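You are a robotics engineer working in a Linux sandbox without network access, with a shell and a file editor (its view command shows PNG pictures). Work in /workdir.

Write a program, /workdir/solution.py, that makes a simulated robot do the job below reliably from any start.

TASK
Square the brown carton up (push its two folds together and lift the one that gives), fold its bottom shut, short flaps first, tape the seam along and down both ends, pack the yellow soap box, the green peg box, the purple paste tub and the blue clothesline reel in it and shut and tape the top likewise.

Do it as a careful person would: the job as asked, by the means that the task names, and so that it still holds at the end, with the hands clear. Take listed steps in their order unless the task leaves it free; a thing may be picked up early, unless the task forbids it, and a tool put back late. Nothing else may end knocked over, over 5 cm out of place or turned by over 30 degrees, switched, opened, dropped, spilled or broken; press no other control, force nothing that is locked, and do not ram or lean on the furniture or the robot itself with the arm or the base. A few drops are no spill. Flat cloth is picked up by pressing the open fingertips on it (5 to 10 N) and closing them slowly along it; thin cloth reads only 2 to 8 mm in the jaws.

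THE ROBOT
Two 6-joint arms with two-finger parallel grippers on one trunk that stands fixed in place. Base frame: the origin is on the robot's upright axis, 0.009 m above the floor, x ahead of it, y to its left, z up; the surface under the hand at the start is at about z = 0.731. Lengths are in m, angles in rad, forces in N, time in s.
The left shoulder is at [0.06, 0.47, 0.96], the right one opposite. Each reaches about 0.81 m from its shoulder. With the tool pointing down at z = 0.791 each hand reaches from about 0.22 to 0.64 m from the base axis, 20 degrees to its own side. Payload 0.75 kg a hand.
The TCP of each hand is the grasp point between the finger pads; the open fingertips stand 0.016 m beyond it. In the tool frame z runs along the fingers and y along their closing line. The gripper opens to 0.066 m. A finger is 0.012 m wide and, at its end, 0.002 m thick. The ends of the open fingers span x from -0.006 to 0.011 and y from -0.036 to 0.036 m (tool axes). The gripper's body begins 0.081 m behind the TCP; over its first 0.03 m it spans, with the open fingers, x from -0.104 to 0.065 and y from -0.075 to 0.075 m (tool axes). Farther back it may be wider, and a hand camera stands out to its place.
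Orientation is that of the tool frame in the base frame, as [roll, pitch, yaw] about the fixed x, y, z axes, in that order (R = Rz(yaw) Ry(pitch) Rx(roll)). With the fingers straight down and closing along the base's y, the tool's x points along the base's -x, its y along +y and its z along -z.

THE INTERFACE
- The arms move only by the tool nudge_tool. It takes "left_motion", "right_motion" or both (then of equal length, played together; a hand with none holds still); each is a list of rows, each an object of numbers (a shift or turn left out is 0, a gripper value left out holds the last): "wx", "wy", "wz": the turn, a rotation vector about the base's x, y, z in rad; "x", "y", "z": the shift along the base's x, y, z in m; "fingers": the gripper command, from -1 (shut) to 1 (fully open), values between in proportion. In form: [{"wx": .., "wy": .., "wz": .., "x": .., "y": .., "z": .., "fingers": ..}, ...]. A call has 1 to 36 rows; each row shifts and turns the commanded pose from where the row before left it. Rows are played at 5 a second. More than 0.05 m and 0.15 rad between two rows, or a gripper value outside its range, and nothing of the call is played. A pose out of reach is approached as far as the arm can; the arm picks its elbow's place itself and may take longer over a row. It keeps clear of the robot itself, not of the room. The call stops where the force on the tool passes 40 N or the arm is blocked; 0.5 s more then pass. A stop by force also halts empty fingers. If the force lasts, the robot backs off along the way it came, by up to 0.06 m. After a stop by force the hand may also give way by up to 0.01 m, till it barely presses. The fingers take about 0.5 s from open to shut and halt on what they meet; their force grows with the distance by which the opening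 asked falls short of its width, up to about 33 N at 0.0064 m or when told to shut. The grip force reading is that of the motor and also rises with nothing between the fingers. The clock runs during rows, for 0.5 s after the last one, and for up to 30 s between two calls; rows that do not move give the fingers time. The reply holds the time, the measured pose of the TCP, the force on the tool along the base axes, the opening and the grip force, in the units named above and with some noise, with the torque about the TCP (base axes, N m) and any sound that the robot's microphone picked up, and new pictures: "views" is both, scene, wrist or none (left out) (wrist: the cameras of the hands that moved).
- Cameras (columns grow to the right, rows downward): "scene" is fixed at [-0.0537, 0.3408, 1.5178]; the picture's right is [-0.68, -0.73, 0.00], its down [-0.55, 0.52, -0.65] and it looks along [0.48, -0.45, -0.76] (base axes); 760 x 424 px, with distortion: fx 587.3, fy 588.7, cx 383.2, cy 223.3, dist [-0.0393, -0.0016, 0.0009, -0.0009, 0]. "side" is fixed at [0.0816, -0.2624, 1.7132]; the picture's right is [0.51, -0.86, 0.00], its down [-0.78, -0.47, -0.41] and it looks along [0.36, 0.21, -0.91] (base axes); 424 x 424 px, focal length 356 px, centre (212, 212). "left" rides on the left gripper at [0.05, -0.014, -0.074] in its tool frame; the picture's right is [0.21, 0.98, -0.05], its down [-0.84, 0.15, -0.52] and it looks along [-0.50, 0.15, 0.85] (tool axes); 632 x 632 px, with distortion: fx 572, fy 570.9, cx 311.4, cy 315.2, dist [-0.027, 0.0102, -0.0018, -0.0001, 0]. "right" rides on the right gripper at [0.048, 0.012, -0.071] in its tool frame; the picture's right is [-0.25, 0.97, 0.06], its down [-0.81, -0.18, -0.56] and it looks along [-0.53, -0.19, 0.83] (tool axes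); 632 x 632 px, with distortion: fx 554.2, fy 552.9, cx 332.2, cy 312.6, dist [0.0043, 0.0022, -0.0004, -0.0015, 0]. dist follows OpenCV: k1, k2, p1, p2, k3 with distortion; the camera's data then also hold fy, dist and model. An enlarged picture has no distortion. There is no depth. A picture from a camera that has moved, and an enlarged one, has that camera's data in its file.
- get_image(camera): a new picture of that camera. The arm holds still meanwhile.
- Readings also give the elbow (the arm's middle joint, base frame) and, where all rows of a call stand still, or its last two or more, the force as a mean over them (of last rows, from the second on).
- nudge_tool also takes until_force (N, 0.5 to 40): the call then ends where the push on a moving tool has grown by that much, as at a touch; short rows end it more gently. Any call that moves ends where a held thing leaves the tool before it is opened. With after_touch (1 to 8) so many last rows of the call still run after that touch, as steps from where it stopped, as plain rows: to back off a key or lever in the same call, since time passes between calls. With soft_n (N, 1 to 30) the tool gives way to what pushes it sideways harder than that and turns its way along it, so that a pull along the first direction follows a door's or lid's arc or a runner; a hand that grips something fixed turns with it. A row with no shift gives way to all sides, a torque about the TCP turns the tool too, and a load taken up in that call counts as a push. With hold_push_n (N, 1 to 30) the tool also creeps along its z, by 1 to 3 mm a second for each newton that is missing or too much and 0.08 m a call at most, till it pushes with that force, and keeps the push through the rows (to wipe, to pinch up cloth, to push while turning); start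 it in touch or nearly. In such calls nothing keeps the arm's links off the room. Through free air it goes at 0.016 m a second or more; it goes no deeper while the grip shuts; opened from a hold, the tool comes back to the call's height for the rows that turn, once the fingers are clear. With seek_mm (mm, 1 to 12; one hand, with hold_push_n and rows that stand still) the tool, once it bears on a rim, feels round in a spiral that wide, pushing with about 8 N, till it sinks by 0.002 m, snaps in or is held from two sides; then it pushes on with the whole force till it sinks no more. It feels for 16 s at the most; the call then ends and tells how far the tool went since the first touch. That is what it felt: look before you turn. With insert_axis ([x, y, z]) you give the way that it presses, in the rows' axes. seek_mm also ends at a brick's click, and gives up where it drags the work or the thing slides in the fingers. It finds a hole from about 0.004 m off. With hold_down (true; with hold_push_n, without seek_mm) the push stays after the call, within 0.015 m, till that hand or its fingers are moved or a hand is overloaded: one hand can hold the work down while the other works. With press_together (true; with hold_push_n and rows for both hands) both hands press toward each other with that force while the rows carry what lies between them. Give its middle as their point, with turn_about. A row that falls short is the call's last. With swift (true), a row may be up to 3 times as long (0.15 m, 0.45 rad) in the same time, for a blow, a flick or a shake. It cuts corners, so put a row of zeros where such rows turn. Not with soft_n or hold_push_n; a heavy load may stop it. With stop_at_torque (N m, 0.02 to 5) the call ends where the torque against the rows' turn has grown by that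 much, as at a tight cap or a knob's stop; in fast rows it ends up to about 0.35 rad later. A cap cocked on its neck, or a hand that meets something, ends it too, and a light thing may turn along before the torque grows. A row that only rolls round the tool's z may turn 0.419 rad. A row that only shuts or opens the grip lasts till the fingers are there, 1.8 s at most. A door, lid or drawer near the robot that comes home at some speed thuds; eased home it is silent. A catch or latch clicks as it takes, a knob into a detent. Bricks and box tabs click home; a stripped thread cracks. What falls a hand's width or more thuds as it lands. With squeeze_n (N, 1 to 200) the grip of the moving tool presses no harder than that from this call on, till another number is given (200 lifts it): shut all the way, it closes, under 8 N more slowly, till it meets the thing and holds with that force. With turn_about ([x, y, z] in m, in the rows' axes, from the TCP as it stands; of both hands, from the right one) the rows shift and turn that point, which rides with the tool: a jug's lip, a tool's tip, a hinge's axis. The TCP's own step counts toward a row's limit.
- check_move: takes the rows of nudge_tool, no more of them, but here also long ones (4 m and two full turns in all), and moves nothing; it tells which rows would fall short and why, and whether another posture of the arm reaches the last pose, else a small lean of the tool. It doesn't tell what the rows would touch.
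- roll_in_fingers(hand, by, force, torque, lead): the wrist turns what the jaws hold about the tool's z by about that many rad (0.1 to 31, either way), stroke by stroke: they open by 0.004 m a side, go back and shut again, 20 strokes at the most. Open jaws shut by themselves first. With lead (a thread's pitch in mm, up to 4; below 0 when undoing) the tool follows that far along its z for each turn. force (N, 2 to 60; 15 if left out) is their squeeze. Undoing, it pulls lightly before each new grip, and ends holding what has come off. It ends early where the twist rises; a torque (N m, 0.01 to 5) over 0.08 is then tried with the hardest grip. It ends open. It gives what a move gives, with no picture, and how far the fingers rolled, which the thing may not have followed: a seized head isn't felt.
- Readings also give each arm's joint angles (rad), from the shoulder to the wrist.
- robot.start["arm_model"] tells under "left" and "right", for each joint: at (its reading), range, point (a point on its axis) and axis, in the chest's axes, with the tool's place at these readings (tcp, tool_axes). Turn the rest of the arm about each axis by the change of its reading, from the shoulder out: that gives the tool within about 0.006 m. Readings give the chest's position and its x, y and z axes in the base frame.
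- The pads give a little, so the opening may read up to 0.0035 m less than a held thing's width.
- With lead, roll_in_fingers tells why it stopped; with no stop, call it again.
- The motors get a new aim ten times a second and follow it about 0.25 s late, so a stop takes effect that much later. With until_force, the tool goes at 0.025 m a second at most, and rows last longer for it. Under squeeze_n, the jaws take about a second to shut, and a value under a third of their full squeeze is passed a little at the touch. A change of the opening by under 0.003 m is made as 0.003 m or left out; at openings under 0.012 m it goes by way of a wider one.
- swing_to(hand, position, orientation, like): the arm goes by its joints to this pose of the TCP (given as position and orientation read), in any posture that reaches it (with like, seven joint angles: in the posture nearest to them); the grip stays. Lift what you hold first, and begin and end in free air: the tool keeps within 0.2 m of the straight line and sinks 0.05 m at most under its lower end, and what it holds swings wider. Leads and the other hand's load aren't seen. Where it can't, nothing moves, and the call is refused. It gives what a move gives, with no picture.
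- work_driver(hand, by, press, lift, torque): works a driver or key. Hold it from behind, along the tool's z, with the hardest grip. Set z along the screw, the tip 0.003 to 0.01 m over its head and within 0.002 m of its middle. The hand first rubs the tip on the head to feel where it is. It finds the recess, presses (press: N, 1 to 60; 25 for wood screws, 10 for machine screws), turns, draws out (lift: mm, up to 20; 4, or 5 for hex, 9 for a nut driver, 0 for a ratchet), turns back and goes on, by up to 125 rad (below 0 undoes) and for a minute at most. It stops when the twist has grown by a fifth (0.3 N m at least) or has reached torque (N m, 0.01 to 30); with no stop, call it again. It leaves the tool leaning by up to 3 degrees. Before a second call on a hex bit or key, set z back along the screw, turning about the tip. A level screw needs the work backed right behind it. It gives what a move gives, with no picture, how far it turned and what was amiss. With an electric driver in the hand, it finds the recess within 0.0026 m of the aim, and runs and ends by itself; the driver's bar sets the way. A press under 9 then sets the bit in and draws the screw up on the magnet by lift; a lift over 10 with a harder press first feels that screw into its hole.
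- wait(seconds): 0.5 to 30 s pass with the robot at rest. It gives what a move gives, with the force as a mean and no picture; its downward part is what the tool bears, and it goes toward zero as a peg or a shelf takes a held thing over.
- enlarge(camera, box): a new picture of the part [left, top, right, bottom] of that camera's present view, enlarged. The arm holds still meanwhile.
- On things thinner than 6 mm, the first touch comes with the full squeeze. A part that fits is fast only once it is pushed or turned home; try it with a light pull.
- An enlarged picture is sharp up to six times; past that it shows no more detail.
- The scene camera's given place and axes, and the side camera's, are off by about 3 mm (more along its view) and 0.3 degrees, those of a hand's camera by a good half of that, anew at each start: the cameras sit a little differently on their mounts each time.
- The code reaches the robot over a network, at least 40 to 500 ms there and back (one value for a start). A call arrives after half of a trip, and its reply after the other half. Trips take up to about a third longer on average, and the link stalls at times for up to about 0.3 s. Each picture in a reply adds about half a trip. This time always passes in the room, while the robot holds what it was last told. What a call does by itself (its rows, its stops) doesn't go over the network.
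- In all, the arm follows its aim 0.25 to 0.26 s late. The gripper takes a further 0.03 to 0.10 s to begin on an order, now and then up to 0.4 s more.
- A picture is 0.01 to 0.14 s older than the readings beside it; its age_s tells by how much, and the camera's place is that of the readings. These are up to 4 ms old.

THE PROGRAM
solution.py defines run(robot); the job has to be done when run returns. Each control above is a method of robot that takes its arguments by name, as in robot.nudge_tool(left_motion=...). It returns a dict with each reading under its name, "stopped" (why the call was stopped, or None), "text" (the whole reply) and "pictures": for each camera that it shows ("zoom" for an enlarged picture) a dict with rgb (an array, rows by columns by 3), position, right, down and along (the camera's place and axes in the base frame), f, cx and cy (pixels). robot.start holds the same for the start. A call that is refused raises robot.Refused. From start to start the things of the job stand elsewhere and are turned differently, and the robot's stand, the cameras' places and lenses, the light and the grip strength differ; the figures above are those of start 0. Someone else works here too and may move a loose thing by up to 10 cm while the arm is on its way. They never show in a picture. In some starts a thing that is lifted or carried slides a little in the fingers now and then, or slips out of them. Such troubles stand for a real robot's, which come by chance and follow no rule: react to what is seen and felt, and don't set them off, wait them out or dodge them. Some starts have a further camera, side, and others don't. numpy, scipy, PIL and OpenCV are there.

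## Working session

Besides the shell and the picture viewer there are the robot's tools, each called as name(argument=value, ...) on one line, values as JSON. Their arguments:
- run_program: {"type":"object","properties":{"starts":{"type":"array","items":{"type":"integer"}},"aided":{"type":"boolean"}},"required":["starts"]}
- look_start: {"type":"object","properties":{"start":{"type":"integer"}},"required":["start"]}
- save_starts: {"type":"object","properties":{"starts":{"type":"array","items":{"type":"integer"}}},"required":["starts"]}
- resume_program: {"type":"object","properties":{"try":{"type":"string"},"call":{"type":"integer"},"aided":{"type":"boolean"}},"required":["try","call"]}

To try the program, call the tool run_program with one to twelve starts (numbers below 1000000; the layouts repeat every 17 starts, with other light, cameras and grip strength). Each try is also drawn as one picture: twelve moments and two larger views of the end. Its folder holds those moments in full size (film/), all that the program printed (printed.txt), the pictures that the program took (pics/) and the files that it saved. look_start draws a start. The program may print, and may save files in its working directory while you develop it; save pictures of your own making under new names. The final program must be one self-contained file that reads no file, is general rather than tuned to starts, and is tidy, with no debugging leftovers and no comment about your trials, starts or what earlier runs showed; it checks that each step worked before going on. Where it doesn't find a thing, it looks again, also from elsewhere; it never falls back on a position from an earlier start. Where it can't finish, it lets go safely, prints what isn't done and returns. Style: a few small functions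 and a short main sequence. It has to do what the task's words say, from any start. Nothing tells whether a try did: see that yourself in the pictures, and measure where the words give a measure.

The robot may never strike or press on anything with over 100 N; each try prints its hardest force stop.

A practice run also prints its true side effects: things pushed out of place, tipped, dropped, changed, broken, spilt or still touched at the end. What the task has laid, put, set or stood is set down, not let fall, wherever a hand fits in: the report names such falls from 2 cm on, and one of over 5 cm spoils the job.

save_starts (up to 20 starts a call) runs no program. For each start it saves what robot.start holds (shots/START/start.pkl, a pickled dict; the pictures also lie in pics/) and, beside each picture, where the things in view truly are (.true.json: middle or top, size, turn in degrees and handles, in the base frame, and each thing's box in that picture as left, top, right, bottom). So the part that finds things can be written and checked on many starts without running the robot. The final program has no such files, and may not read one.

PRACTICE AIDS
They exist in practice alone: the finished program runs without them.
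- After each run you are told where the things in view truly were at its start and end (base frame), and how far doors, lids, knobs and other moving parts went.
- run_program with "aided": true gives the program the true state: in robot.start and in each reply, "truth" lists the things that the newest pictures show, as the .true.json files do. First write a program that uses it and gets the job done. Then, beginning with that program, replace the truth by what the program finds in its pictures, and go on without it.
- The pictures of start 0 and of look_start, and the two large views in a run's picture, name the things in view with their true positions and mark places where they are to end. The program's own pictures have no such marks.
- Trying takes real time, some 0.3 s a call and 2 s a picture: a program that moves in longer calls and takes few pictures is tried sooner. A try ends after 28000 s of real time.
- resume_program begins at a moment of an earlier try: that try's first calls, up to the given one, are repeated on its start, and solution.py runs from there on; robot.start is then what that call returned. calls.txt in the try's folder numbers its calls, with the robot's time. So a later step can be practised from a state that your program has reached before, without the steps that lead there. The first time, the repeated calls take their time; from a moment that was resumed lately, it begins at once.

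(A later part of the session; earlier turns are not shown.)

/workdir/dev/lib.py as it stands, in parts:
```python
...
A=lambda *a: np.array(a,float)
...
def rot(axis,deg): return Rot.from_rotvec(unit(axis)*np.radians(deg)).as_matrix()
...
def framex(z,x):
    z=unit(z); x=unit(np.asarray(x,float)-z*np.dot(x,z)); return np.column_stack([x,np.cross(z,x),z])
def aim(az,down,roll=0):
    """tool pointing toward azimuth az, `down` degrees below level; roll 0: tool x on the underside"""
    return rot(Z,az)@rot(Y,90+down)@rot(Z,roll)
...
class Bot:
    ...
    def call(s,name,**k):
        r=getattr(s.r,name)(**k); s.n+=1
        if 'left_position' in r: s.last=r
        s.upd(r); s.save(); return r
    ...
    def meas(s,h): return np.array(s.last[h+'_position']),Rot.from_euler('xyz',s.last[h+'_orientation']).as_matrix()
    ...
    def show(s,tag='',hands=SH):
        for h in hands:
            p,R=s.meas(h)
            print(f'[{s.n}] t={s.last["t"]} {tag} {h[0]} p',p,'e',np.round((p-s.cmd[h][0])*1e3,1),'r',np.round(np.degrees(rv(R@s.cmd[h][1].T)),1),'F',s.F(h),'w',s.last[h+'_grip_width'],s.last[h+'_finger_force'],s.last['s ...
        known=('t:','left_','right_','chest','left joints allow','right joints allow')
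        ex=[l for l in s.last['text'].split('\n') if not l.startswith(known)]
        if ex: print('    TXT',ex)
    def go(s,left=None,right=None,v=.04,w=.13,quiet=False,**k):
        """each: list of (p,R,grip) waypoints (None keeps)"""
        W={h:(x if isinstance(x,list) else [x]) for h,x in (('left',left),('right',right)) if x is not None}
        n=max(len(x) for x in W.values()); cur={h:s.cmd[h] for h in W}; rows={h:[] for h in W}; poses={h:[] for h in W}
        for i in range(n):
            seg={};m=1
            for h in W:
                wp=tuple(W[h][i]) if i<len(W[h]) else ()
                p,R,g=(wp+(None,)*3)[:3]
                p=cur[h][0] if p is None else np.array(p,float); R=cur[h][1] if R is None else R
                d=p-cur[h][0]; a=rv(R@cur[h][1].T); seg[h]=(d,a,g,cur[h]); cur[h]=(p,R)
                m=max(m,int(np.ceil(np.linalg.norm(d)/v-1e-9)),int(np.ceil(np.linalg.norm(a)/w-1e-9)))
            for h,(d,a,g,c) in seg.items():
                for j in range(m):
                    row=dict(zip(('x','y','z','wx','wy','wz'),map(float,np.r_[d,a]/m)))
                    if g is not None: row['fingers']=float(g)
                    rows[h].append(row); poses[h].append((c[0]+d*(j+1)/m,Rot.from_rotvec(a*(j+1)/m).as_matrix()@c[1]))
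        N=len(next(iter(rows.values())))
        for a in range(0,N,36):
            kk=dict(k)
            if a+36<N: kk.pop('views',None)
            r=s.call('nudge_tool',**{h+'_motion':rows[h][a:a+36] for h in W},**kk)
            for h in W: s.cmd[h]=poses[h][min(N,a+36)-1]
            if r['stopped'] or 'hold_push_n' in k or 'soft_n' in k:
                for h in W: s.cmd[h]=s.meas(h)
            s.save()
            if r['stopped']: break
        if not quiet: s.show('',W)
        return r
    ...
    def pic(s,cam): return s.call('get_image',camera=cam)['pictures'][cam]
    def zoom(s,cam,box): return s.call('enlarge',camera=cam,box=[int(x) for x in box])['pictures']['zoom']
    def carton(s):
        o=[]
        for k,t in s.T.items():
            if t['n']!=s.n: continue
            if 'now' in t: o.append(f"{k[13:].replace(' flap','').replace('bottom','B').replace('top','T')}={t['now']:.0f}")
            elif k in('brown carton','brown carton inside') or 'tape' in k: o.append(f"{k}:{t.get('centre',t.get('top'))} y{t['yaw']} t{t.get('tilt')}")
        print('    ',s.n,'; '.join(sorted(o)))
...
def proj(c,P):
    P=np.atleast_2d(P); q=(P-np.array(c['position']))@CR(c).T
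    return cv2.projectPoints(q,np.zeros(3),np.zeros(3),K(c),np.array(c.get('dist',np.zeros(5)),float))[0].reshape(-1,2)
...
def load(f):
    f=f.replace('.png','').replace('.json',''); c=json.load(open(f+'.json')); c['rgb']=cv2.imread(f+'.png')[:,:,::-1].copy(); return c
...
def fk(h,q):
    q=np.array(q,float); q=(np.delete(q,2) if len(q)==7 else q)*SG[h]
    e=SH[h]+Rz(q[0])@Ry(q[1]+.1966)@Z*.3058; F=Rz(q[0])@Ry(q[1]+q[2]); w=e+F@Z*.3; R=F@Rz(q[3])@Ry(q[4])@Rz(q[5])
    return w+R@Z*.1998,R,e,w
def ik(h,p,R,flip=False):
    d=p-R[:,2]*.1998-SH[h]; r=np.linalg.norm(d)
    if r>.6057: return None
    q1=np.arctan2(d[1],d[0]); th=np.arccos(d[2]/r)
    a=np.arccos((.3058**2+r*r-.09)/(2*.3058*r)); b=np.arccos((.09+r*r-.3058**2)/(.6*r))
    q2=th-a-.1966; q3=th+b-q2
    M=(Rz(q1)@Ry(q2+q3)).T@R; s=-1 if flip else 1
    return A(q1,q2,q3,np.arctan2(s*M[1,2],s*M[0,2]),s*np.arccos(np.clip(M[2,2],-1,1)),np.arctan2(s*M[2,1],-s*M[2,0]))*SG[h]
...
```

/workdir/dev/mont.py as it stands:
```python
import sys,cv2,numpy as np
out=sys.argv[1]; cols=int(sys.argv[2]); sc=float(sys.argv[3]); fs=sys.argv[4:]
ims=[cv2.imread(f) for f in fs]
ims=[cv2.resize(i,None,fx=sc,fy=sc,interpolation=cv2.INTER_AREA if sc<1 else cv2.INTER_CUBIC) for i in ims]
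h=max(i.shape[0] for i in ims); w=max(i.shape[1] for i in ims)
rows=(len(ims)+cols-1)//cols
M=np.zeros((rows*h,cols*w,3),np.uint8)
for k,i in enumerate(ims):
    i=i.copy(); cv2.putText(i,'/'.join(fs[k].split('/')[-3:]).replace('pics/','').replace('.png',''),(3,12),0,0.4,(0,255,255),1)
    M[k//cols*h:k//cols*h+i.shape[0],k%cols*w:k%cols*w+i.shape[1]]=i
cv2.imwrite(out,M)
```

View /workdir/pics/a.png

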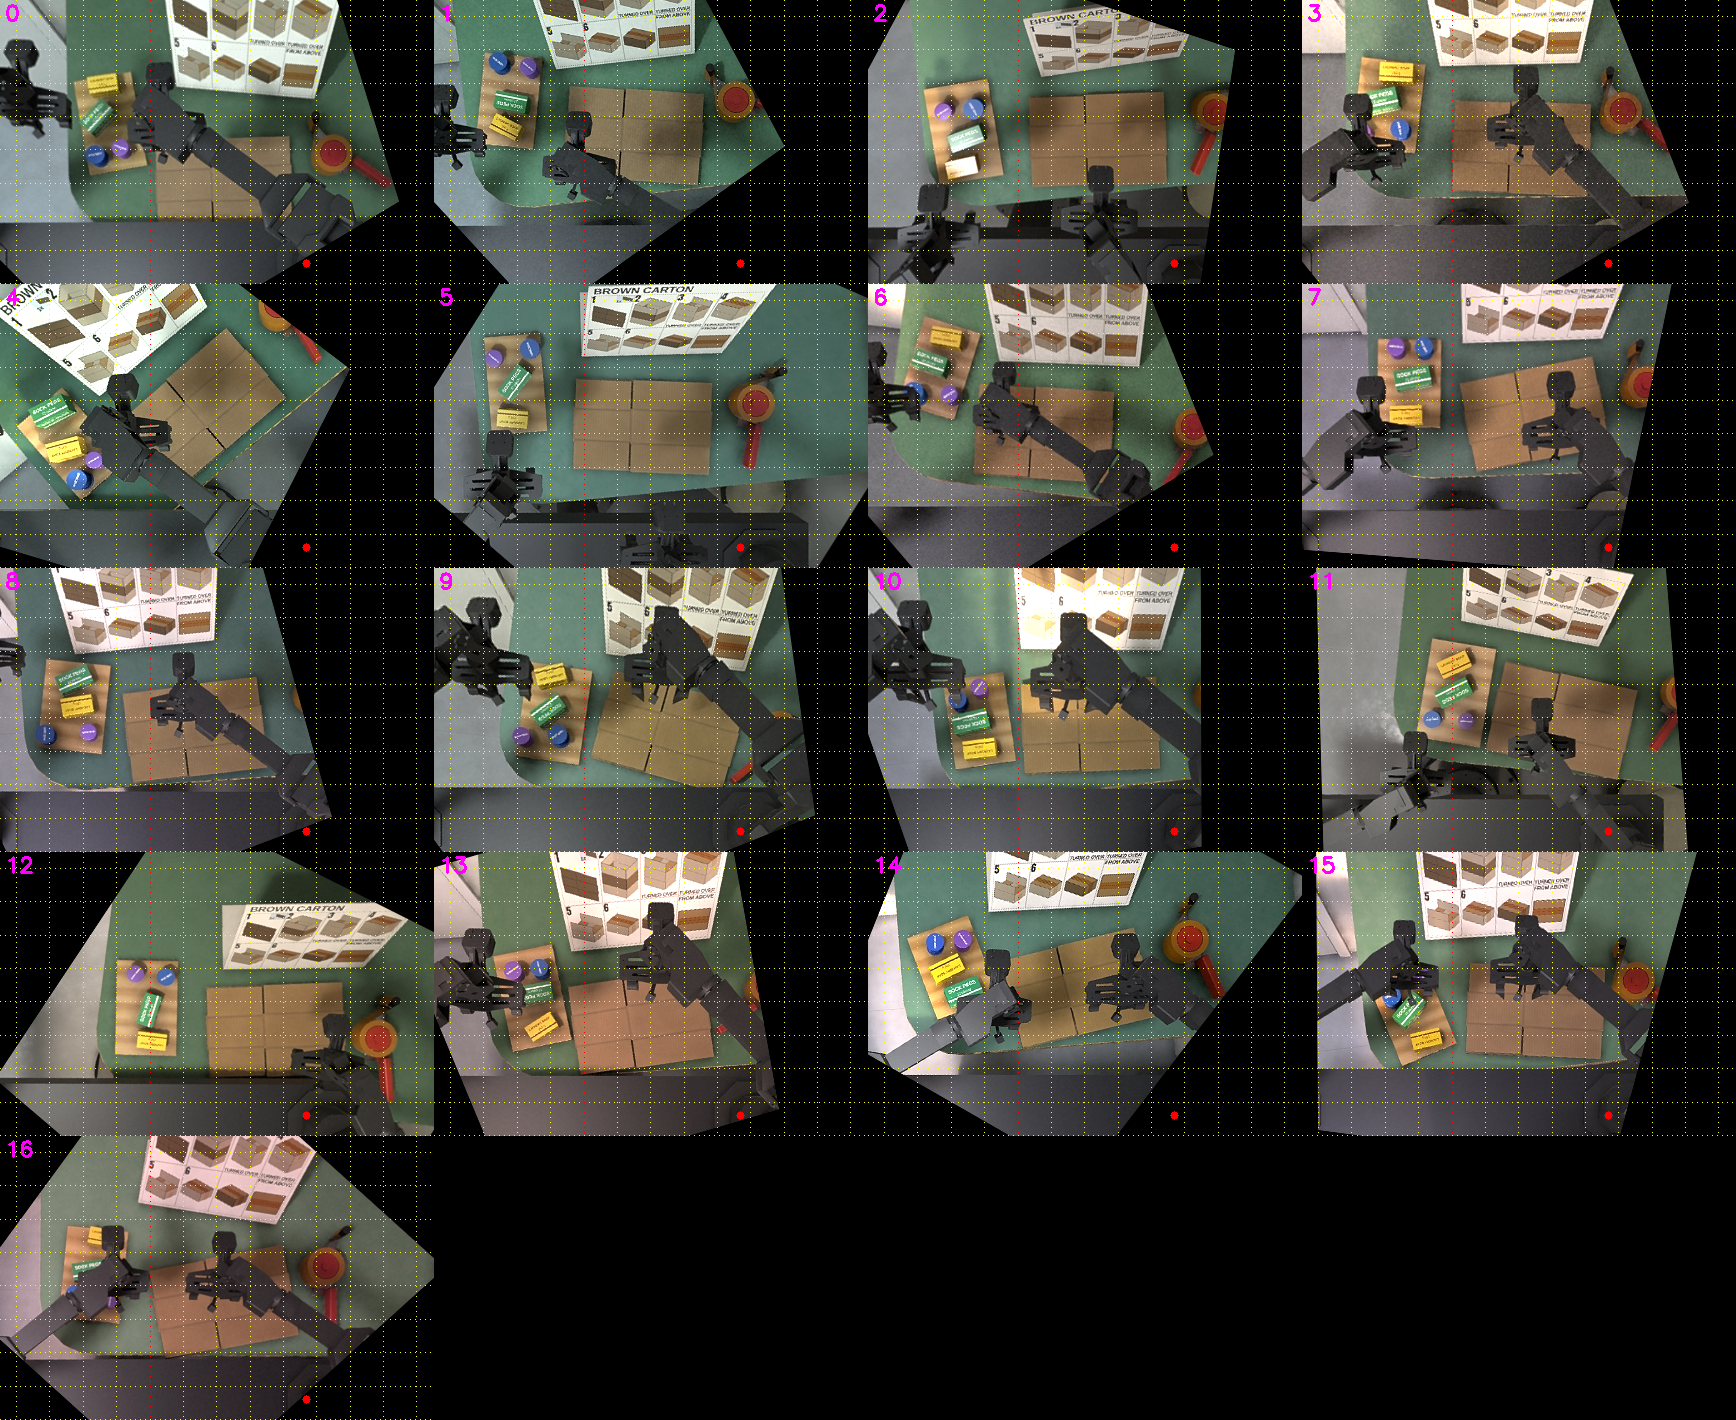

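```bash
cd /workdir && cp pics/a.png pics/layouts.png
cat > solution.py <<'E'
import sys; sys.path.insert(0,'/workdir/dev')
from lib import *
def run(robot):
    b=Bot(robot)
    zt=b.T['brown carton']['foot_top_z'][0]
    def look():
        b.pic('side'); t=b.T['red tape gun']; print('    gun',t['n']==b.n,t['centre'],t['yaw'],'tilt',t['tilt'],t['handles']); return t
    b.go(left=(A(.38,.4,1.0),aim(0,90)),right=(A(.33,-.4,.95),aim(0,90)),quiet=True)
    for al,gx,dz in ((0,.045,-.018),(20,.05,-.018),(-15,.035,-.018),(45,.055,-.018)):
        t=look(); G=rot(Z,t['yaw']); h=A(*t['handles'][0]); print('TEST',al,gx,dz)
        g=A(gx,0,0); Rg=rot(Y,-al)@aim(0,90)
        b.go(right=(h+G@g+Z*.08,G@Rg,.3),quiet=True)
        b.go(right=(h+G@g+Z*dz,G@Rg),v=.02,quiet=True)
        b.go(right=[(None,None,-1),(None,),(None,)]); print('   rel',G.T@(b.meas('right')[0]-h))
        b.go(right=[(h+G@g+Z*.1,G@Rg),(None,),(None,),(None,)],v=.02); look()
        b.call('wait',seconds=10); look()
        b.go(right=(h+G@g+Z*dz*.5,G@Rg),v=.02,quiet=True)
        b.go(right=[(None,None,.3),(None,),(None,),(h+G@g+Z*.1,),(A(.33,-.4,.95),aim(0,90))],quiet=True)
E
```

```text
(no output)
```

run_program(starts=[5], aided=true)

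```text
start 5: the program ran to its end; ended at 99 s after 41 calls; force stops 1, the hardest at 42 N; side effects: none; picture: runs/009_start5/film.png
truly, at the start (base frame, m): brown carton middle [0.429, -0.085, 0.744], turned -92.0 degrees; yellow soap box middle [0.455, 0.213, 0.772], turned 85.0 degrees; brown carton inside top [0.385, -0.084, 0.831], turned -92.0 degrees; green peg box middle [0.558, 0.206, 0.774], turned -37.0 degrees; purple paste tub middle [0.629, 0.265, 0.774], turned 51.0 degrees; blue clothesline reel middle [0.656, 0.163, 0.774], turned 21.0 degrees; goods board middle [0.553, 0.207, 0.749], turned -85.0 degrees; brown carton left bottom flap middle [0.341, -0.047, 0.751], turned to 0.0 degrees (shut 90.0, open 0.0); brown carton front bottom flap middle [0.336, -0.082, 0.744], turned to 0.0 degrees (shut 90.0, open 0.0); brown carton back bottom flap middle [0.329, -0.252, 0.754], turned to 0.0 degrees (shut 90.0, open 0.0); brown carton left wall middle [0.431, -0.05, 0.751], turned to 2.0 degrees (shut 90.0, open 0.0); brown carton right bottom flap middle [0.332, -0.287, 0.747], turned to -0.0 degrees (shut 90.0, open 0.0); brown carton back wall middle [0.423, -0.255, 0.754], turned to 178.0 degrees (shut 90.0, open 0.0); brown carton left top flap middle [0.52, -0.054, 0.751], turned to 0.0 degrees (shut 90.0, open 0.0); brown carton front top flap middle [0.523, -0.089, 0.744], turned to 0.0 degrees (shut 90.0, open 0.0); brown carton back top flap middle [0.517, -0.259, 0.754], turned to 0.0 degrees (shut 90.0, open 0.0)
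truly, at the end (base frame, m): brown carton middle [0.429, -0.085, 0.744], turned -92.0 degrees; yellow soap box middle [0.455, 0.213, 0.772], turned 85.0 degrees; brown carton inside top [0.385, -0.084, 0.831], turned -92.0 degrees; green peg box middle [0.558, 0.206, 0.774], turned -37.0 degrees; purple paste tub middle [0.629, 0.265, 0.774], turned 51.0 degrees; blue clothesline reel middle [0.656, 0.163, 0.774], turned 21.0 degrees; red tape gun middle [0.488, -0.485, 0.771], turned -30.0 degrees; brown carton right bottom flap middle [0.332, -0.287, 0.747], turned to -0.0 degrees (shut 90.0, open 0.0); brown carton right top flap middle [0.512, -0.294, 0.747], turned to -0.0 degrees (shut 90.0, open 0.0); brown carton back wall middle [0.423, -0.255, 0.754], turned to 178.0 degrees (shut 90.0, open 0.0); brown carton back bottom flap middle [0.329, -0.252, 0.754], turned to 0.0 degrees (shut 90.0, open 0.0); brown carton back top flap middle [0.517, -0.259, 0.754], turned to 0.0 degrees (shut 90.0, open 0.0); goods board middle [0.553, 0.207, 0.749], turned -85.0 degrees; brown carton front bottom flap middle [0.336, -0.082, 0.744], turned to 0.0 degrees (shut 90.0, open 0.0); brown carton front top flap middle [0.523, -0.089, 0.744], turned to 0.0 degrees (shut 90.0, open 0.0); carton leaflet middle [0.736, -0.197, 0.875], turned -89.0 degrees
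truly, parts that move: brown carton left bottom flap turns from 90 (shut) to 0 (open) degrees: 0 at the start, 0 to 0 on the way, 0 at the end; brown carton front bottom flap turns from 90 (shut) to 0 (open) degrees: 0 at the start, 0 to 0 on the way, 0 at the end; brown carton back bottom flap turns from 90 (shut) to 0 (open) degrees: 0 at the start, 0 to 0 on the way, 0 at the end; brown carton left wall turns from 90 (shut) to 0 (open) degrees: 2 at the start, 2 to 2 on the way, 2 at the end; brown carton right bottom flap turns from 90 (shut) to 0 (open) degrees: -0 at the start, -0 to -0 on the way, -0 at the end; brown carton back wall turns from 90 (shut) to 0 (open) degrees: 178 at the start, 178 to 178 on the way, 178 at the end; brown carton left top flap turns from 90 (shut) to 0 (open) degrees: 0 at the start, 0 to 0 on the way, 0 at the end; brown carton front top flap turns from 90 (shut) to 0 (open) degrees: 0 at the start, 0 to 0 on the way, 0 at the end
    gun True [0.462, -0.486, 0.771] -10.0 tilt 0 [[0.367, -0.486, 0.771]]
TEST 0 0.045 -0.018
[5] t=7.6  r p [ 0.4099 -0.4927  0.7598] e [-1.4  1.1  6.8] r [ 1.1 -0.5  0.4] F [0.7 0.3 3.7] w 0.0199 27.9 
   rel [ 0.0434  0.0009 -0.0112]
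[6] t=10.1  r p [ 0.3998 -0.4924  0.8638] e [-11.5   1.4  -7.2] r [1.2 2.3 0.2] F [-0.1 -0.6 -7.9] w 0.0193 27.7 
    gun True [0.454, -0.484, 0.85] -11.0 tilt 32 [[0.373, -0.486, 0.9]]
    gun True [0.454, -0.484, 0.85] -11.0 tilt 32 [[0.373, -0.486, 0.9]]
    gun True [0.461, -0.492, 0.771] -11.0 tilt 0 [[0.366, -0.491, 0.771]]
TEST 20 0.05 -0.018
[15] t=32.0  r p [ 0.4146 -0.5013  0.7607] e [-0.5 -0.8  7.7] r [ 1.  -0.6  0.5] F [-1.  -0.6  4.9] w 0.0218 27.6 
   rel [ 0.0497 -0.0008 -0.0103]
[16] t=34.5  r p [ 0.4026 -0.5008  0.8632] e [-12.5  -0.3  -7.8] r [1.3 2.4 0.1] F [-0.3 -0.8 -8.4] w 0.0218 28.0 
    gun True [0.453, -0.496, 0.863] -12.0 tilt 15 [[0.361, -0.494, 0.887]]
    gun True [0.453, -0.496, 0.863] -12.0 tilt 15 [[0.361, -0.494, 0.887]]
    gun True [0.457, -0.499, 0.771] -11.0 tilt 0 [[0.362, -0.498, 0.771]]
TEST -15 0.035 -0.018
[25] t=56.0  r p [ 0.3943 -0.5051  0.7604] e [-2.1 -0.4  7.4] r [ 0.8 -0.4 -0.3] F [0.9 0.3 3.5] w 0.021 28.1 
   rel [ 0.0331 -0.0008 -0.0106]
[26] t=58.6  r p [ 0.3866 -0.5042  0.8637] e [-9.8  0.5 -7.3] r [ 1.1  1.9 -0.1] F [ 0.1 -0.5 -7.1] w 0.0204 28.7 
    gun True [0.449, -0.498, 0.84] -11.0 tilt 32 [[0.368, -0.5, 0.89]]
    gun True [0.449, -0.498, 0.84] -11.0 tilt 32 [[0.368, -0.5, 0.89]]
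    gun True [0.461, -0.5, 0.771] -15.0 tilt 0 [[0.366, -0.493, 0.771]]
TEST 45 0.055 -0.018
[35] t=81.2  r p [ 0.4186 -0.4878  0.8094] e [-0.5 -0.6 -0.2] r [ 0.3  0.1 -0.5] F [ 1.7 -0.4  3. ] w 0.0 21.6 
    TXT ['stops so far: 1, the hardest at 42 N']
   rel [0.0495 0.0186 0.0384]
[36] t=83.3  r p [ 0.4147 -0.5048  0.8645] e [-4.4  2.4 -6.5] r [0.6 1.3 0. ] F [ 1.6  0.5 -3. ] w 0.0 22.0 
    TXT ['stops so far: 1, the hardest at 42 N']
    gun True [0.485, -0.494, 0.771] -19.0 tilt 0 [[0.391, -0.48, 0.771]]
    gun True [0.485, -0.494, 0.771] -19.0 tilt 0 [[0.391, -0.48, 0.771]]
```

```bash
cd /workdir
cat >> dev/lib.py <<'E'
def jpath(h,q0,q1,step=.12):
    q0=np.delete(q0,2) if len(q0)==7 else q0
    n=int(np.ceil(np.abs(q1-q0).max()/step)); return [fk(h,q0+(q1-q0)*(i+1)/n)[:2] for i in range(n)]
ROLLER=A(.2345,-.0335,0)
def gunR(az,el):
    t=rot(Z,az)@X; return framex(np.cross(Z,t),-t*np.cos(np.radians(el))-Z*np.sin(np.radians(el)))
def zoomat(b,cam,p,w=220):
    c=b.mem[cam]; H,W=c['shape']; h=w*H/W; u=proj(c,p)[0]; x=np.clip(u[0]-w/2,0,W-w); y=np.clip(u[1]-h/2,0,H-h); r=b.zoom(cam,[x,y,x+w,y+h]); b.carton(); return r
def cams(b):
    for k in('scene','side'):
        c=b.r.start['pictures'][k]; b.mem[k]={a:v for a,v in c.items() if a!='rgb'}; b.mem[k]['shape']=c['rgb'].shape[:2]
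E
cat > solution.py <<'E'
import sys; sys.path.insert(0,'/workdir/dev')
from lib import *
def run(robot):
    b=Bot(robot); cams(b)
    zt=.742
    G=rot(Z,-10); h=A(.367,-.486,.771); g=A(.05,0,-.008); Rg=rot(Y,-28)@aim(0,90)
    b.go(left=(A(.50,.0,.85),aim(-80,50)),right=(h+G@g+Z*.08,G@Rg,.3),quiet=True)
    b.go(right=(h+G@g-Z*.008,G@Rg),v=.02,quiet=True)
    b.go(right=[(None,None,-1),(None,),(None,)])
    b.go(right=[(h+G@g+Z*.1,G@Rg),(A(.38,-.4,.98),)],v=.02,views='wrist'); b.carton()
    Rg=rot(Y,-33)@aim(0,90)
    def pose(p,az,el):
        G=gunR(az,el); return p+G@(g-ROLLER),G@Rg
    p0=A(.42,-.33,zt+.012+.0125); az=90; t=rot(Z,az)@X
    q=ik('right',*pose(p0+Z*.06,az,45)); print(q)
    b.go(right=jpath('right',b.last['right_joint angles'],q))
    zoomat(b,'scene',p0)
    b.go(right=pose(p0-Z*.01,az,45),v=.01); zoomat(b,'scene',p0)
    b.go(right=pose(p0-Z*.01+t*.1,az,45),v=.01,views='wrist'); zoomat(b,'scene',p0+t*.05); zoomat(b,'side',p0+t*.05,150); b.pic('left')
    print([t for t in b.T.values() if 'tape' in t['name']])
E
```

```text
(no output)
```

run_program(starts=[5], aided=true)

```text
start 5: the program ran to its end; ended at 24 s after 12 calls; force stops 0; side effects: none; picture: runs/010_start5/film.png
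truly, at the start (base frame, m): brown carton middle [0.429, -0.085, 0.744], turned -92.0 degrees; yellow soap box middle [0.455, 0.213, 0.772], turned 85.0 degrees; brown carton inside top [0.385, -0.084, 0.831], turned -92.0 degrees; green peg box middle [0.558, 0.206, 0.774], turned -37.0 degrees; purple paste tub middle [0.629, 0.265, 0.774], turned 51.0 degrees; blue clothesline reel middle [0.656, 0.163, 0.774], turned 21.0 degrees; goods board middle [0.553, 0.207, 0.749], turned -85.0 degrees; brown carton left bottom flap middle [0.341, -0.047, 0.751], turned to 0.0 degrees (shut 90.0, open 0.0); brown carton front bottom flap middle [0.336, -0.082, 0.744], turned to 0.0 degrees (shut 90.0, open 0.0); brown carton back bottom flap middle [0.329, -0.252, 0.754], turned to 0.0 degrees (shut 90.0, open 0.0); brown carton left wall middle [0.431, -0.05, 0.751], turned to 2.0 degrees (shut 90.0, open 0.0); brown carton right bottom flap middle [0.332, -0.287, 0.747], turned to -0.0 degrees (shut 90.0, open 0.0); brown carton back wall middle [0.423, -0.255, 0.754], turned to 178.0 degrees (shut 90.0, open 0.0); brown carton left top flap middle [0.52, -0.054, 0.751], turned to 0.0 degrees (shut 90.0, open 0.0); brown carton front top flap middle [0.523, -0.089, 0.744], turned to 0.0 degrees (shut 90.0, open 0.0); brown carton back top flap middle [0.517, -0.259, 0.754], turned to 0.0 degrees (shut 90.0, open 0.0)
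truly, at the end (base frame, m): yellow soap box middle [0.455, 0.213, 0.772], turned 85.0 degrees; brown carton inside top [0.385, -0.084, 0.831], turned -92.0 degrees; green peg box middle [0.558, 0.206, 0.774], turned -37.0 degrees; purple paste tub middle [0.629, 0.265, 0.774], turned 51.0 degrees; blue clothesline reel middle [0.656, 0.163, 0.774], turned 21.0 degrees; brown carton left top flap middle [0.52, -0.054, 0.751], turned to 0.0 degrees (shut 90.0, open 0.0); brown carton left wall middle [0.431, -0.05, 0.751], turned to 2.0 degrees (shut 90.0, open 0.0); brown carton front top flap middle [0.523, -0.089, 0.744], turned to 0.0 degrees (shut 90.0, open 0.0); brown carton front bottom flap middle [0.336, -0.082, 0.744], turned to 0.0 degrees (shut 90.0, open 0.0); brown carton left bottom flap middle [0.341, -0.047, 0.751], turned to 0.0 degrees (shut 90.0, open 0.0); brown carton back wall middle [0.423, -0.255, 0.754], turned to 178.0 degrees (shut 90.0, open 0.0); brown carton back top flap middle [0.517, -0.259, 0.754], turned to 0.0 degrees (shut 90.0, open 0.0); brown carton back bottom flap middle [0.329, -0.252, 0.754], turned to 0.0 degrees (shut 90.0, open 0.0); goods board middle [0.553, 0.207, 0.749], turned -85.0 degrees; brown carton right top flap middle [0.512, -0.294, 0.747], turned to -0.0 degrees (shut 90.0, open 0.0); brown carton right bottom flap middle [0.332, -0.287, 0.747], turned to -0.0 degrees (shut 90.0, open 0.0)
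truly, parts that move: brown carton left bottom flap turns from 90 (shut) to 0 (open) degrees: 0 at the start, 0 to 0 on the way, 0 at the end; brown carton front bottom flap turns from 90 (shut) to 0 (open) degrees: 0 at the start, 0 to 0 on the way, 0 at the end; brown carton back bottom flap turns from 90 (shut) to 0 (open) degrees: 0 at the start, 0 to 0 on the way, 0 at the end; brown carton left wall turns from 90 (shut) to 0 (open) degrees: 2 at the start, 2 to 2 on the way, 2 at the end; brown carton right bottom flap turns from 90 (shut) to 0 (open) degrees: -0 at the start, -0 to -0 on the way, -0 at the end; brown carton back wall turns from 90 (shut) to 0 (open) degrees: 178 at the start, 178 to 178 on the way, 178 at the end; brown carton left top flap turns from 90 (shut) to 0 (open) degrees: 0 at the start, 0 to 0 on the way, 0 at the end; brown carton front top flap turns from 90 (shut) to 0 (open) degrees: 0 at the start, 0 to 0 on the way, 0 at the end
[3] t=6.8  r p [ 0.4154 -0.4951  0.8024] e [-0.8 -0.4 47.4] r [ 1.  -0.2  0.4] F [-0.9  0.1  1.8] w 0.0216 27.9 
[4] t=9.6  r p [ 0.408  -0.4928  0.9046] e [0. 0. 0.] r [0. 0. 0.] F [-0.8  0.   0.4] w 0.0 21.7 stopped in row 7 (right hand): the held thing left the tool; the commanded pose is now the measured one
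    TXT ['stopped in row 7 (right hand): the held thing left the tool; the commanded pose is now the measured one']
     4 back T=0; brown carton inside:[0.385, -0.084, 0.831] y-92.0 tNone; brown carton:[0.429, -0.085, 0.744] y-92.0 t0; front B=0; front T=0; left B=0; left T=0; left wall=2; red tape gun:[0.425, -0.482, 0.771] y-21.0 t0; right B=-0; right T=-0
[ 1.0164  0.2697  1.9262 -1.3088  1.2473 -1.8864]
[5] t=17.6  r p [ 0.4304 -0.2286  0.9774] e [ 2.4 -5.4 -3.2] r [-0.4  1.7 -1.5] F [-2.  -5.4  0.5] w 0.0 21.2 
     6 back B=0; back T=0; back wall=178; brown carton inside:[0.385, -0.084, 0.831] y-92.0 tNone; brown carton:[0.429, -0.085, 0.744] y-92.0 t0; front B=0; front T=0; left B=0; left T=0; left wall=2; right wall=2
[7] t=20.1  r p [ 0.433  -0.2265  0.913 ] e [ 5.  -3.3  2.4] r [-0.3  1.1 -1.6] F [0.1 0.6 2.3] w 0.0 22.0 
     8 back B=0; back T=0; back wall=178; brown carton inside:[0.385, -0.084, 0.831] y-92.0 tNone; brown carton:[0.429, -0.085, 0.744] y-92.0 t0; front T=0; left B=0; left T=0; left wall=2; right B=-0; right T=-0; right wall=2
[9] t=23.2  r p [ 0.4324 -0.1302  0.907 ] e [ 4.4 -7.  -3.6] r [-0.8  1.3 -1.3] F [-2.4 -5.3  0.8] w 0.0 21.7 
     10 back B=0; back T=0; back wall=178; brown carton inside:[0.385, -0.084, 0.831] y-92.0 tNone; brown carton:[0.429, -0.085, 0.744] y-92.0 t0; front B=0; front T=0; left B=0; left T=0; left wall=2; right wall=2
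     11 back B=0; back T=0; back wall=178; brown carton inside:[0.385, -0.084, 0.831] y-92.0 tNone; brown carton:[0.429, -0.085, 0.744] y-92.0 t0; front B=0; front T=0; left B=0; left T=0; left wall=2; right T=-0
[{'name': 'red tape gun', 'centre': [0.425, -0.482, 0.771], 'size': [0.307, 0.125, 0.058], 'yaw': -21.0, 'tilt': 0, 'foot_top_z': [0.742, 0.8], 'handles': [[0.331, -0.465, 0.771]], 'n': 4}]
```

```bash
cd /workdir; cat > dev/m <<'E'
#!/bin/bash
# m cols scale [glob...] : montage of newest run's pictures into pics/a.png
d=$(ls -d /workdir/runs/* | tail -1); [ -n "$R" ] && d=$(ls -d /workdir/runs/$R* | tail -1); cd $d/pics; c=$1; s=$2; shift; shift
if [ $# -eq 0 ]; then f=$(ls *.png | grep -v '^000'); else f=$(ls $@); fi
python3 /workdir/dev/mont.py /workdir/pics/a.png $c $s $f
E
chmod +x dev/m; dev/m 3 0.75 '*zoom.png' '00[1-9]_left.png'
```

```text
ls: cannot access '00[1-9]_left.png': No such file or directory
```

View /workdir/pics/a.png

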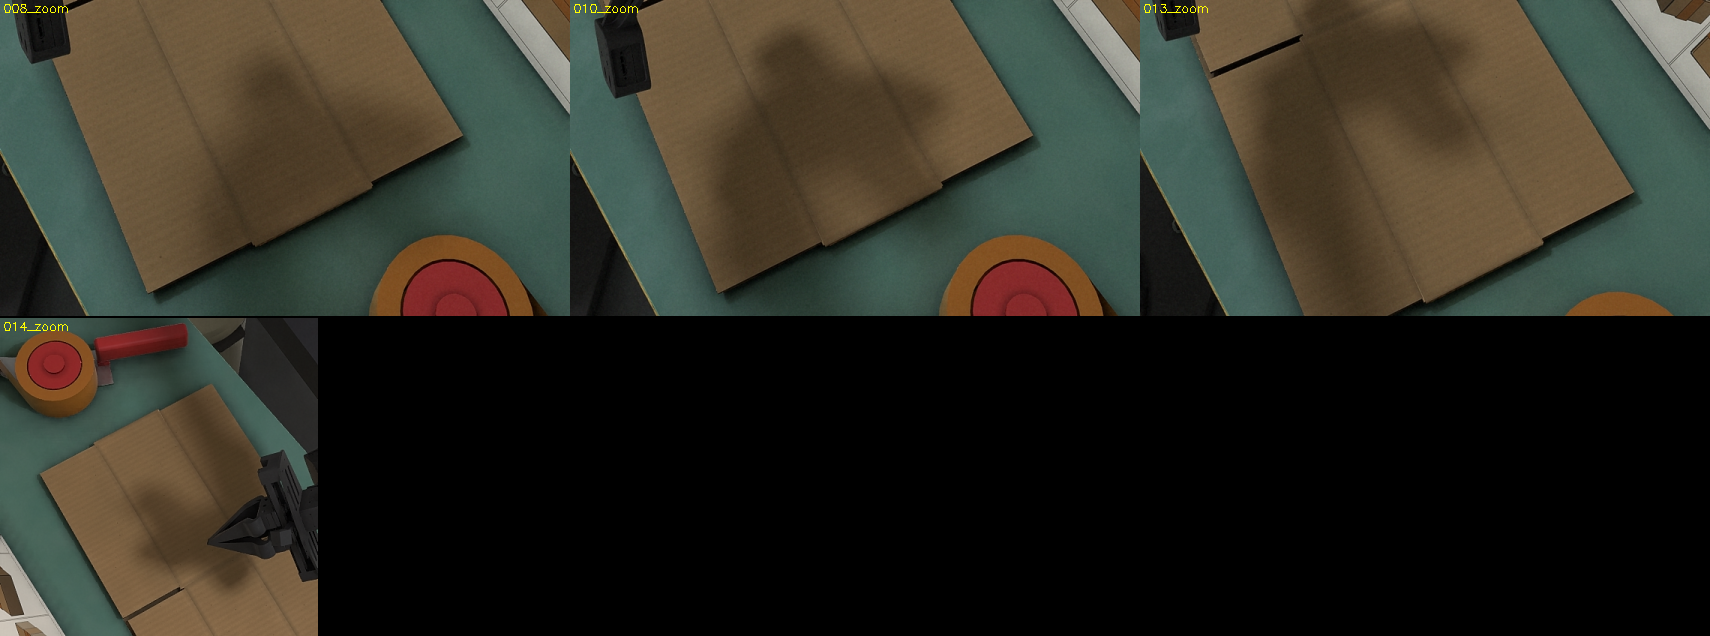

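```bash
cd /workdir; cat runs/010_start5/calls.txt | head -5; python3 -c "
import pickle
for n in (1,2): print(pickle.load(open(f'runs/010_start5/st/{n}.pkl','rb'))['last']['text'].split('right_position')[1])"
```

```text
1 3.3 s nudge_tool
2 5.3 s nudge_tool
3 6.8 s nudge_tool
4 9.6 s nudge_tool
5 17.6 s nudge_tool
: [0.4146, -0.4928, 0.8489]
right_orientation: [3.122, 0.49, 2.965]
right_ft_force: [0.8, 0.7, 1.1]
right_torque: [0.01, 0.08, -0.02]
right_grip_width: 0.0431
right_finger_force: 0.0
right_joint angles: [-0.04, 0.042, 0.0, 2.416, -0.222, 0.201, 0.337]
right_elbow: [0.1321, -0.473, 1.257]
left joints allow a turn about the tool's z of: [1.92, -4.189]
right joints allow a turn about the tool's z of: [2.793, -3.316]
chest position: [-0.0001, -0.0001, 0.9602]
chest axes: [[1.0, 0.0, 0.0], [0.0, 1.0, 0.0], [0.0, 0.0, 1.0]]
: [0.4154, -0.495, 0.8023]
right_orientation: [3.117, 0.488, 2.955]
right_ft_force: [-0.5, -0.4, 0.6]
right_torque: [-0.03, -0.02, 0.0]
right_grip_width: 0.0431
right_finger_force: 0.0
right_joint angles: [-0.047, 0.202, 0.0, 2.438, -1.213, 0.044, 1.335]
right_elbow: [0.179, -0.4762, 1.2421]
right hand out of reach, approached as far as the arm can: row 3 (row 3: the arm can't take that pose from this posture; short by 0.006 m and 0.0 rad)
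right joints allow a turn about the tool's z of: [1.745, -5.061]
chest position: [-0.0001, -0.0001, 0.9602]
chest axes: [[1.0, 0.0, 0.0], [0.0, 1.0, 0.0], [0.0, 0.0, 1.0]]
```

```bash
cd /workdir
python3 - <<'E'
s=open('/workdir/dev/lib.py').read()
s=s.replace("            if r['stopped']: break\n","            if 'out of reach' in r['text'] or (r['stopped'] and 'as was asked' not in r['stopped']):\n                s.show('ABORT',W); print([r[h+'_joint angles'] for h in W]); raise SystemExit\n            if r['stopped']: break\n")
open('/workdir/dev/lib.py','w').write(s)
E
sed -i 's/Rg=rot(Y,-28)/Rg=rot(Y,-18)/' solution.py
```

```text
(no output)
```

run_program(starts=[5], aided=true)

```text
start 5: the program ran to its end; ended at 27 s after 13 calls; force stops 0; side effects: parcel gun is still touched; picture: runs/011_start5/film.png
truly, at the start (base frame, m): brown carton middle [0.429, -0.085, 0.744], turned -92.0 degrees; yellow soap box middle [0.455, 0.213, 0.772], turned 85.0 degrees; brown carton inside top [0.385, -0.084, 0.831], turned -92.0 degrees; green peg box middle [0.558, 0.206, 0.774], turned -37.0 degrees; purple paste tub middle [0.629, 0.265, 0.774], turned 51.0 degrees; blue clothesline reel middle [0.656, 0.163, 0.774], turned 21.0 degrees; goods board middle [0.553, 0.207, 0.749], turned -85.0 degrees; brown carton left bottom flap middle [0.341, -0.047, 0.751], turned to 0.0 degrees (shut 90.0, open 0.0); brown carton front bottom flap middle [0.336, -0.082, 0.744], turned to 0.0 degrees (shut 90.0, open 0.0); brown carton back bottom flap middle [0.329, -0.252, 0.754], turned to 0.0 degrees (shut 90.0, open 0.0); brown carton left wall middle [0.431, -0.05, 0.751], turned to 2.0 degrees (shut 90.0, open 0.0); brown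 carton right bottom flap middle [0.332, -0.287, 0.747], turned to -0.0 degrees (shut 90.0, open 0.0); brown carton back wall middle [0.423, -0.255, 0.754], turned to 178.0 degrees (shut 90.0, open 0.0); brown carton left top flap middle [0.52, -0.054, 0.751], turned to 0.0 degrees (shut 90.0, open 0.0); brown carton front top flap middle [0.523, -0.089, 0.744], turned to 0.0 degrees (shut 90.0, open 0.0); brown carton back top flap middle [0.517, -0.259, 0.754], turned to 0.0 degrees (shut 90.0, open 0.0)
truly, at the end (base frame, m): yellow soap box middle [0.455, 0.213, 0.772], turned 85.0 degrees; brown carton inside top [0.385, -0.087, 0.835], turned -92.0 degrees; green peg box middle [0.558, 0.206, 0.774], turned -37.0 degrees; purple paste tub middle [0.629, 0.265, 0.774], turned 51.0 degrees; blue clothesline reel middle [0.656, 0.163, 0.774], turned 21.0 degrees; red tape gun middle [0.41, -0.178, 0.893], turned -99.0 degrees; brown carton left top flap middle [0.52, -0.054, 0.756], turned to 0.0 degrees (shut 90.0, open 0.0); brown carton left wall middle [0.431, -0.051, 0.756], turned to 2.0 degrees (shut 90.0, open 0.0); brown carton front top flap middle [0.523, -0.089, 0.748], turned to 0.0 degrees (shut 90.0, open 0.0); brown carton front bottom flap middle [0.336, -0.082, 0.748], turned to 0.0 degrees (shut 90.0, open 0.0); brown carton left bottom flap middle [0.341, -0.047, 0.756], turned to 0.0 degrees (shut 90.0, open 0.0); brown carton back wall middle [0.423, -0.256, 0.752], turned to 178.0 degrees (shut 90.0, open 0.0); brown carton back bottom flap middle [0.329, -0.252, 0.752], turned to 0.0 degrees (shut 90.0, open 0.0); brown carton back top flap middle [0.517, -0.259, 0.752], turned to 0.0 degrees (shut 90.0, open 0.0); goods board middle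 [0.553, 0.207, 0.749], turned -85.0 degrees; carton leaflet middle [0.736, -0.197, 0.875], turned -89.0 degrees
truly, parts that move: brown carton left bottom flap turns from 90 (shut) to 0 (open) degrees: 0 at the start, 0 to 0 on the way, 0 at the end; brown carton front bottom flap turns from 90 (shut) to 0 (open) degrees: 0 at the start, 0 to 0 on the way, 0 at the end; brown carton back bottom flap turns from 90 (shut) to 0 (open) degrees: 0 at the start, 0 to 0 on the way, 0 at the end; brown carton left wall turns from 90 (shut) to 0 (open) degrees: 2 at the start, 2 to 2 on the way, 2 at the end; brown carton right bottom flap turns from 90 (shut) to 0 (open) degrees: -0 at the start, -0 to -0 on the way, 0 at the end; brown carton back wall turns from 90 (shut) to 0 (open) degrees: 178 at the start, 178 to 178 on the way, 178 at the end; brown carton left top flap turns from 90 (shut) to 0 (open) degrees: 0 at the start, 0 to 0 on the way, 0 at the end; brown carton front top flap turns from 90 (shut) to 0 (open) degrees: 0 at the start, 0 to 0 on the way, 0 at the end
[3] t=6.3  r p [ 0.4149 -0.4938  0.761 ] e [-1.3  0.9  6. ] r [ 0.9 -0.4  0.4] F [0.7 0.4 5.1] w 0.0218 27.5 
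[4] t=9.8  r p [ 0.3727 -0.4038  0.9702] e [-7.3 -3.8 -9.8] r [0.1 2.3 0.2] F [ 0.5 -0.5 -6.4] w 0.0218 27.7 
     4 back wall=178; brown carton inside:[0.385, -0.084, 0.831] y-92.0 tNone; brown carton:[0.429, -0.085, 0.744] y-92.0 t0; front B=0; front T=0; left B=0; left T=0; left wall=2; red tape gun:[0.422, -0.393, 0.968] y-10.0 t18; right B=-0; right wall=2
[ 1.0164  0.2697  1.9262 -1.3088  1.2473 -1.8864]
[6] t=19.9  r p [ 0.4254 -0.2287  0.9748] e [-2.6 -5.5 -5.8] r [-0.5  1.5 -2.1] F [-3.3 -5.3 -3.4] w 0.0218 27.7 
     7 back B=0; back wall=178; brown carton inside:[0.385, -0.084, 0.831] y-92.0 tNone; brown carton:[0.429, -0.085, 0.744] y-92.0 t0; front B=0; front T=0; left B=0; left T=0; left wall=2; red tape gun:[0.408, -0.275, 0.949] y-94.0 t87; right wall=2
[8] t=22.4  r p [ 0.4303 -0.2254  0.9186] e [ 2.3 -2.2  8. ] r [-1.7  0.  -1.1] F [1.1 1.7 4.6] w 0.0221 28.2 
     9 back B=0; back T=0; back wall=178; brown carton inside:[0.385, -0.087, 0.835] y-92.0 tNone; brown carton:[0.429, -0.086, 0.748] y-92.0 t2; front T=0; left B=0; left T=0; left wall=2; red tape gun:[0.412, -0.273, 0.895] y-95.0 t87; right T=0; right wall=2
[10] t=25.5  r p [ 0.4292 -0.1307  0.9108] e [ 1.2 -7.5  0.2] r [-2.3  0.5 -1.5] F [-2.1 -6.1  3.7] w 0.0221 28.3 
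     11 back B=0; back T=0; back wall=178; brown carton inside:[0.385, -0.087, 0.835] y-92.0 tNone; brown carton:[0.429, -0.086, 0.748] y-92.0 t2; front B=0; front T=0; left B=0; left T=0; left wall=2; red tape gun:[0.41, -0.178, 0.893] y-99.0 t83; right wall=2
     12 back B=0; back T=0; back wall=178; brown carton inside:[0.385, -0.087, 0.835] y-92.0 tNone; brown carton:[0.429, -0.086, 0.748] y-92.0 t2; front B=0; front T=0; left B=0; left T=0; left wall=2; red tape gun:[0.41, -0.178, 0.893] y-99.0 t83
[{'name': 'red tape gun', 'centre': [0.41, -0.178, 0.893], 'size': [0.307, 0.125, 0.058], 'yaw': -99.0, 'tilt': 83, 'foot_top_z': [0.747, 1.039], 'handles': [[0.421, -0.094, 0.936]], 'n': 13}]
```

```bash
cd /workdir; dev/m 3 0.75 '*zoom.png' '01?_left.png'
```

```text
(no output)
```

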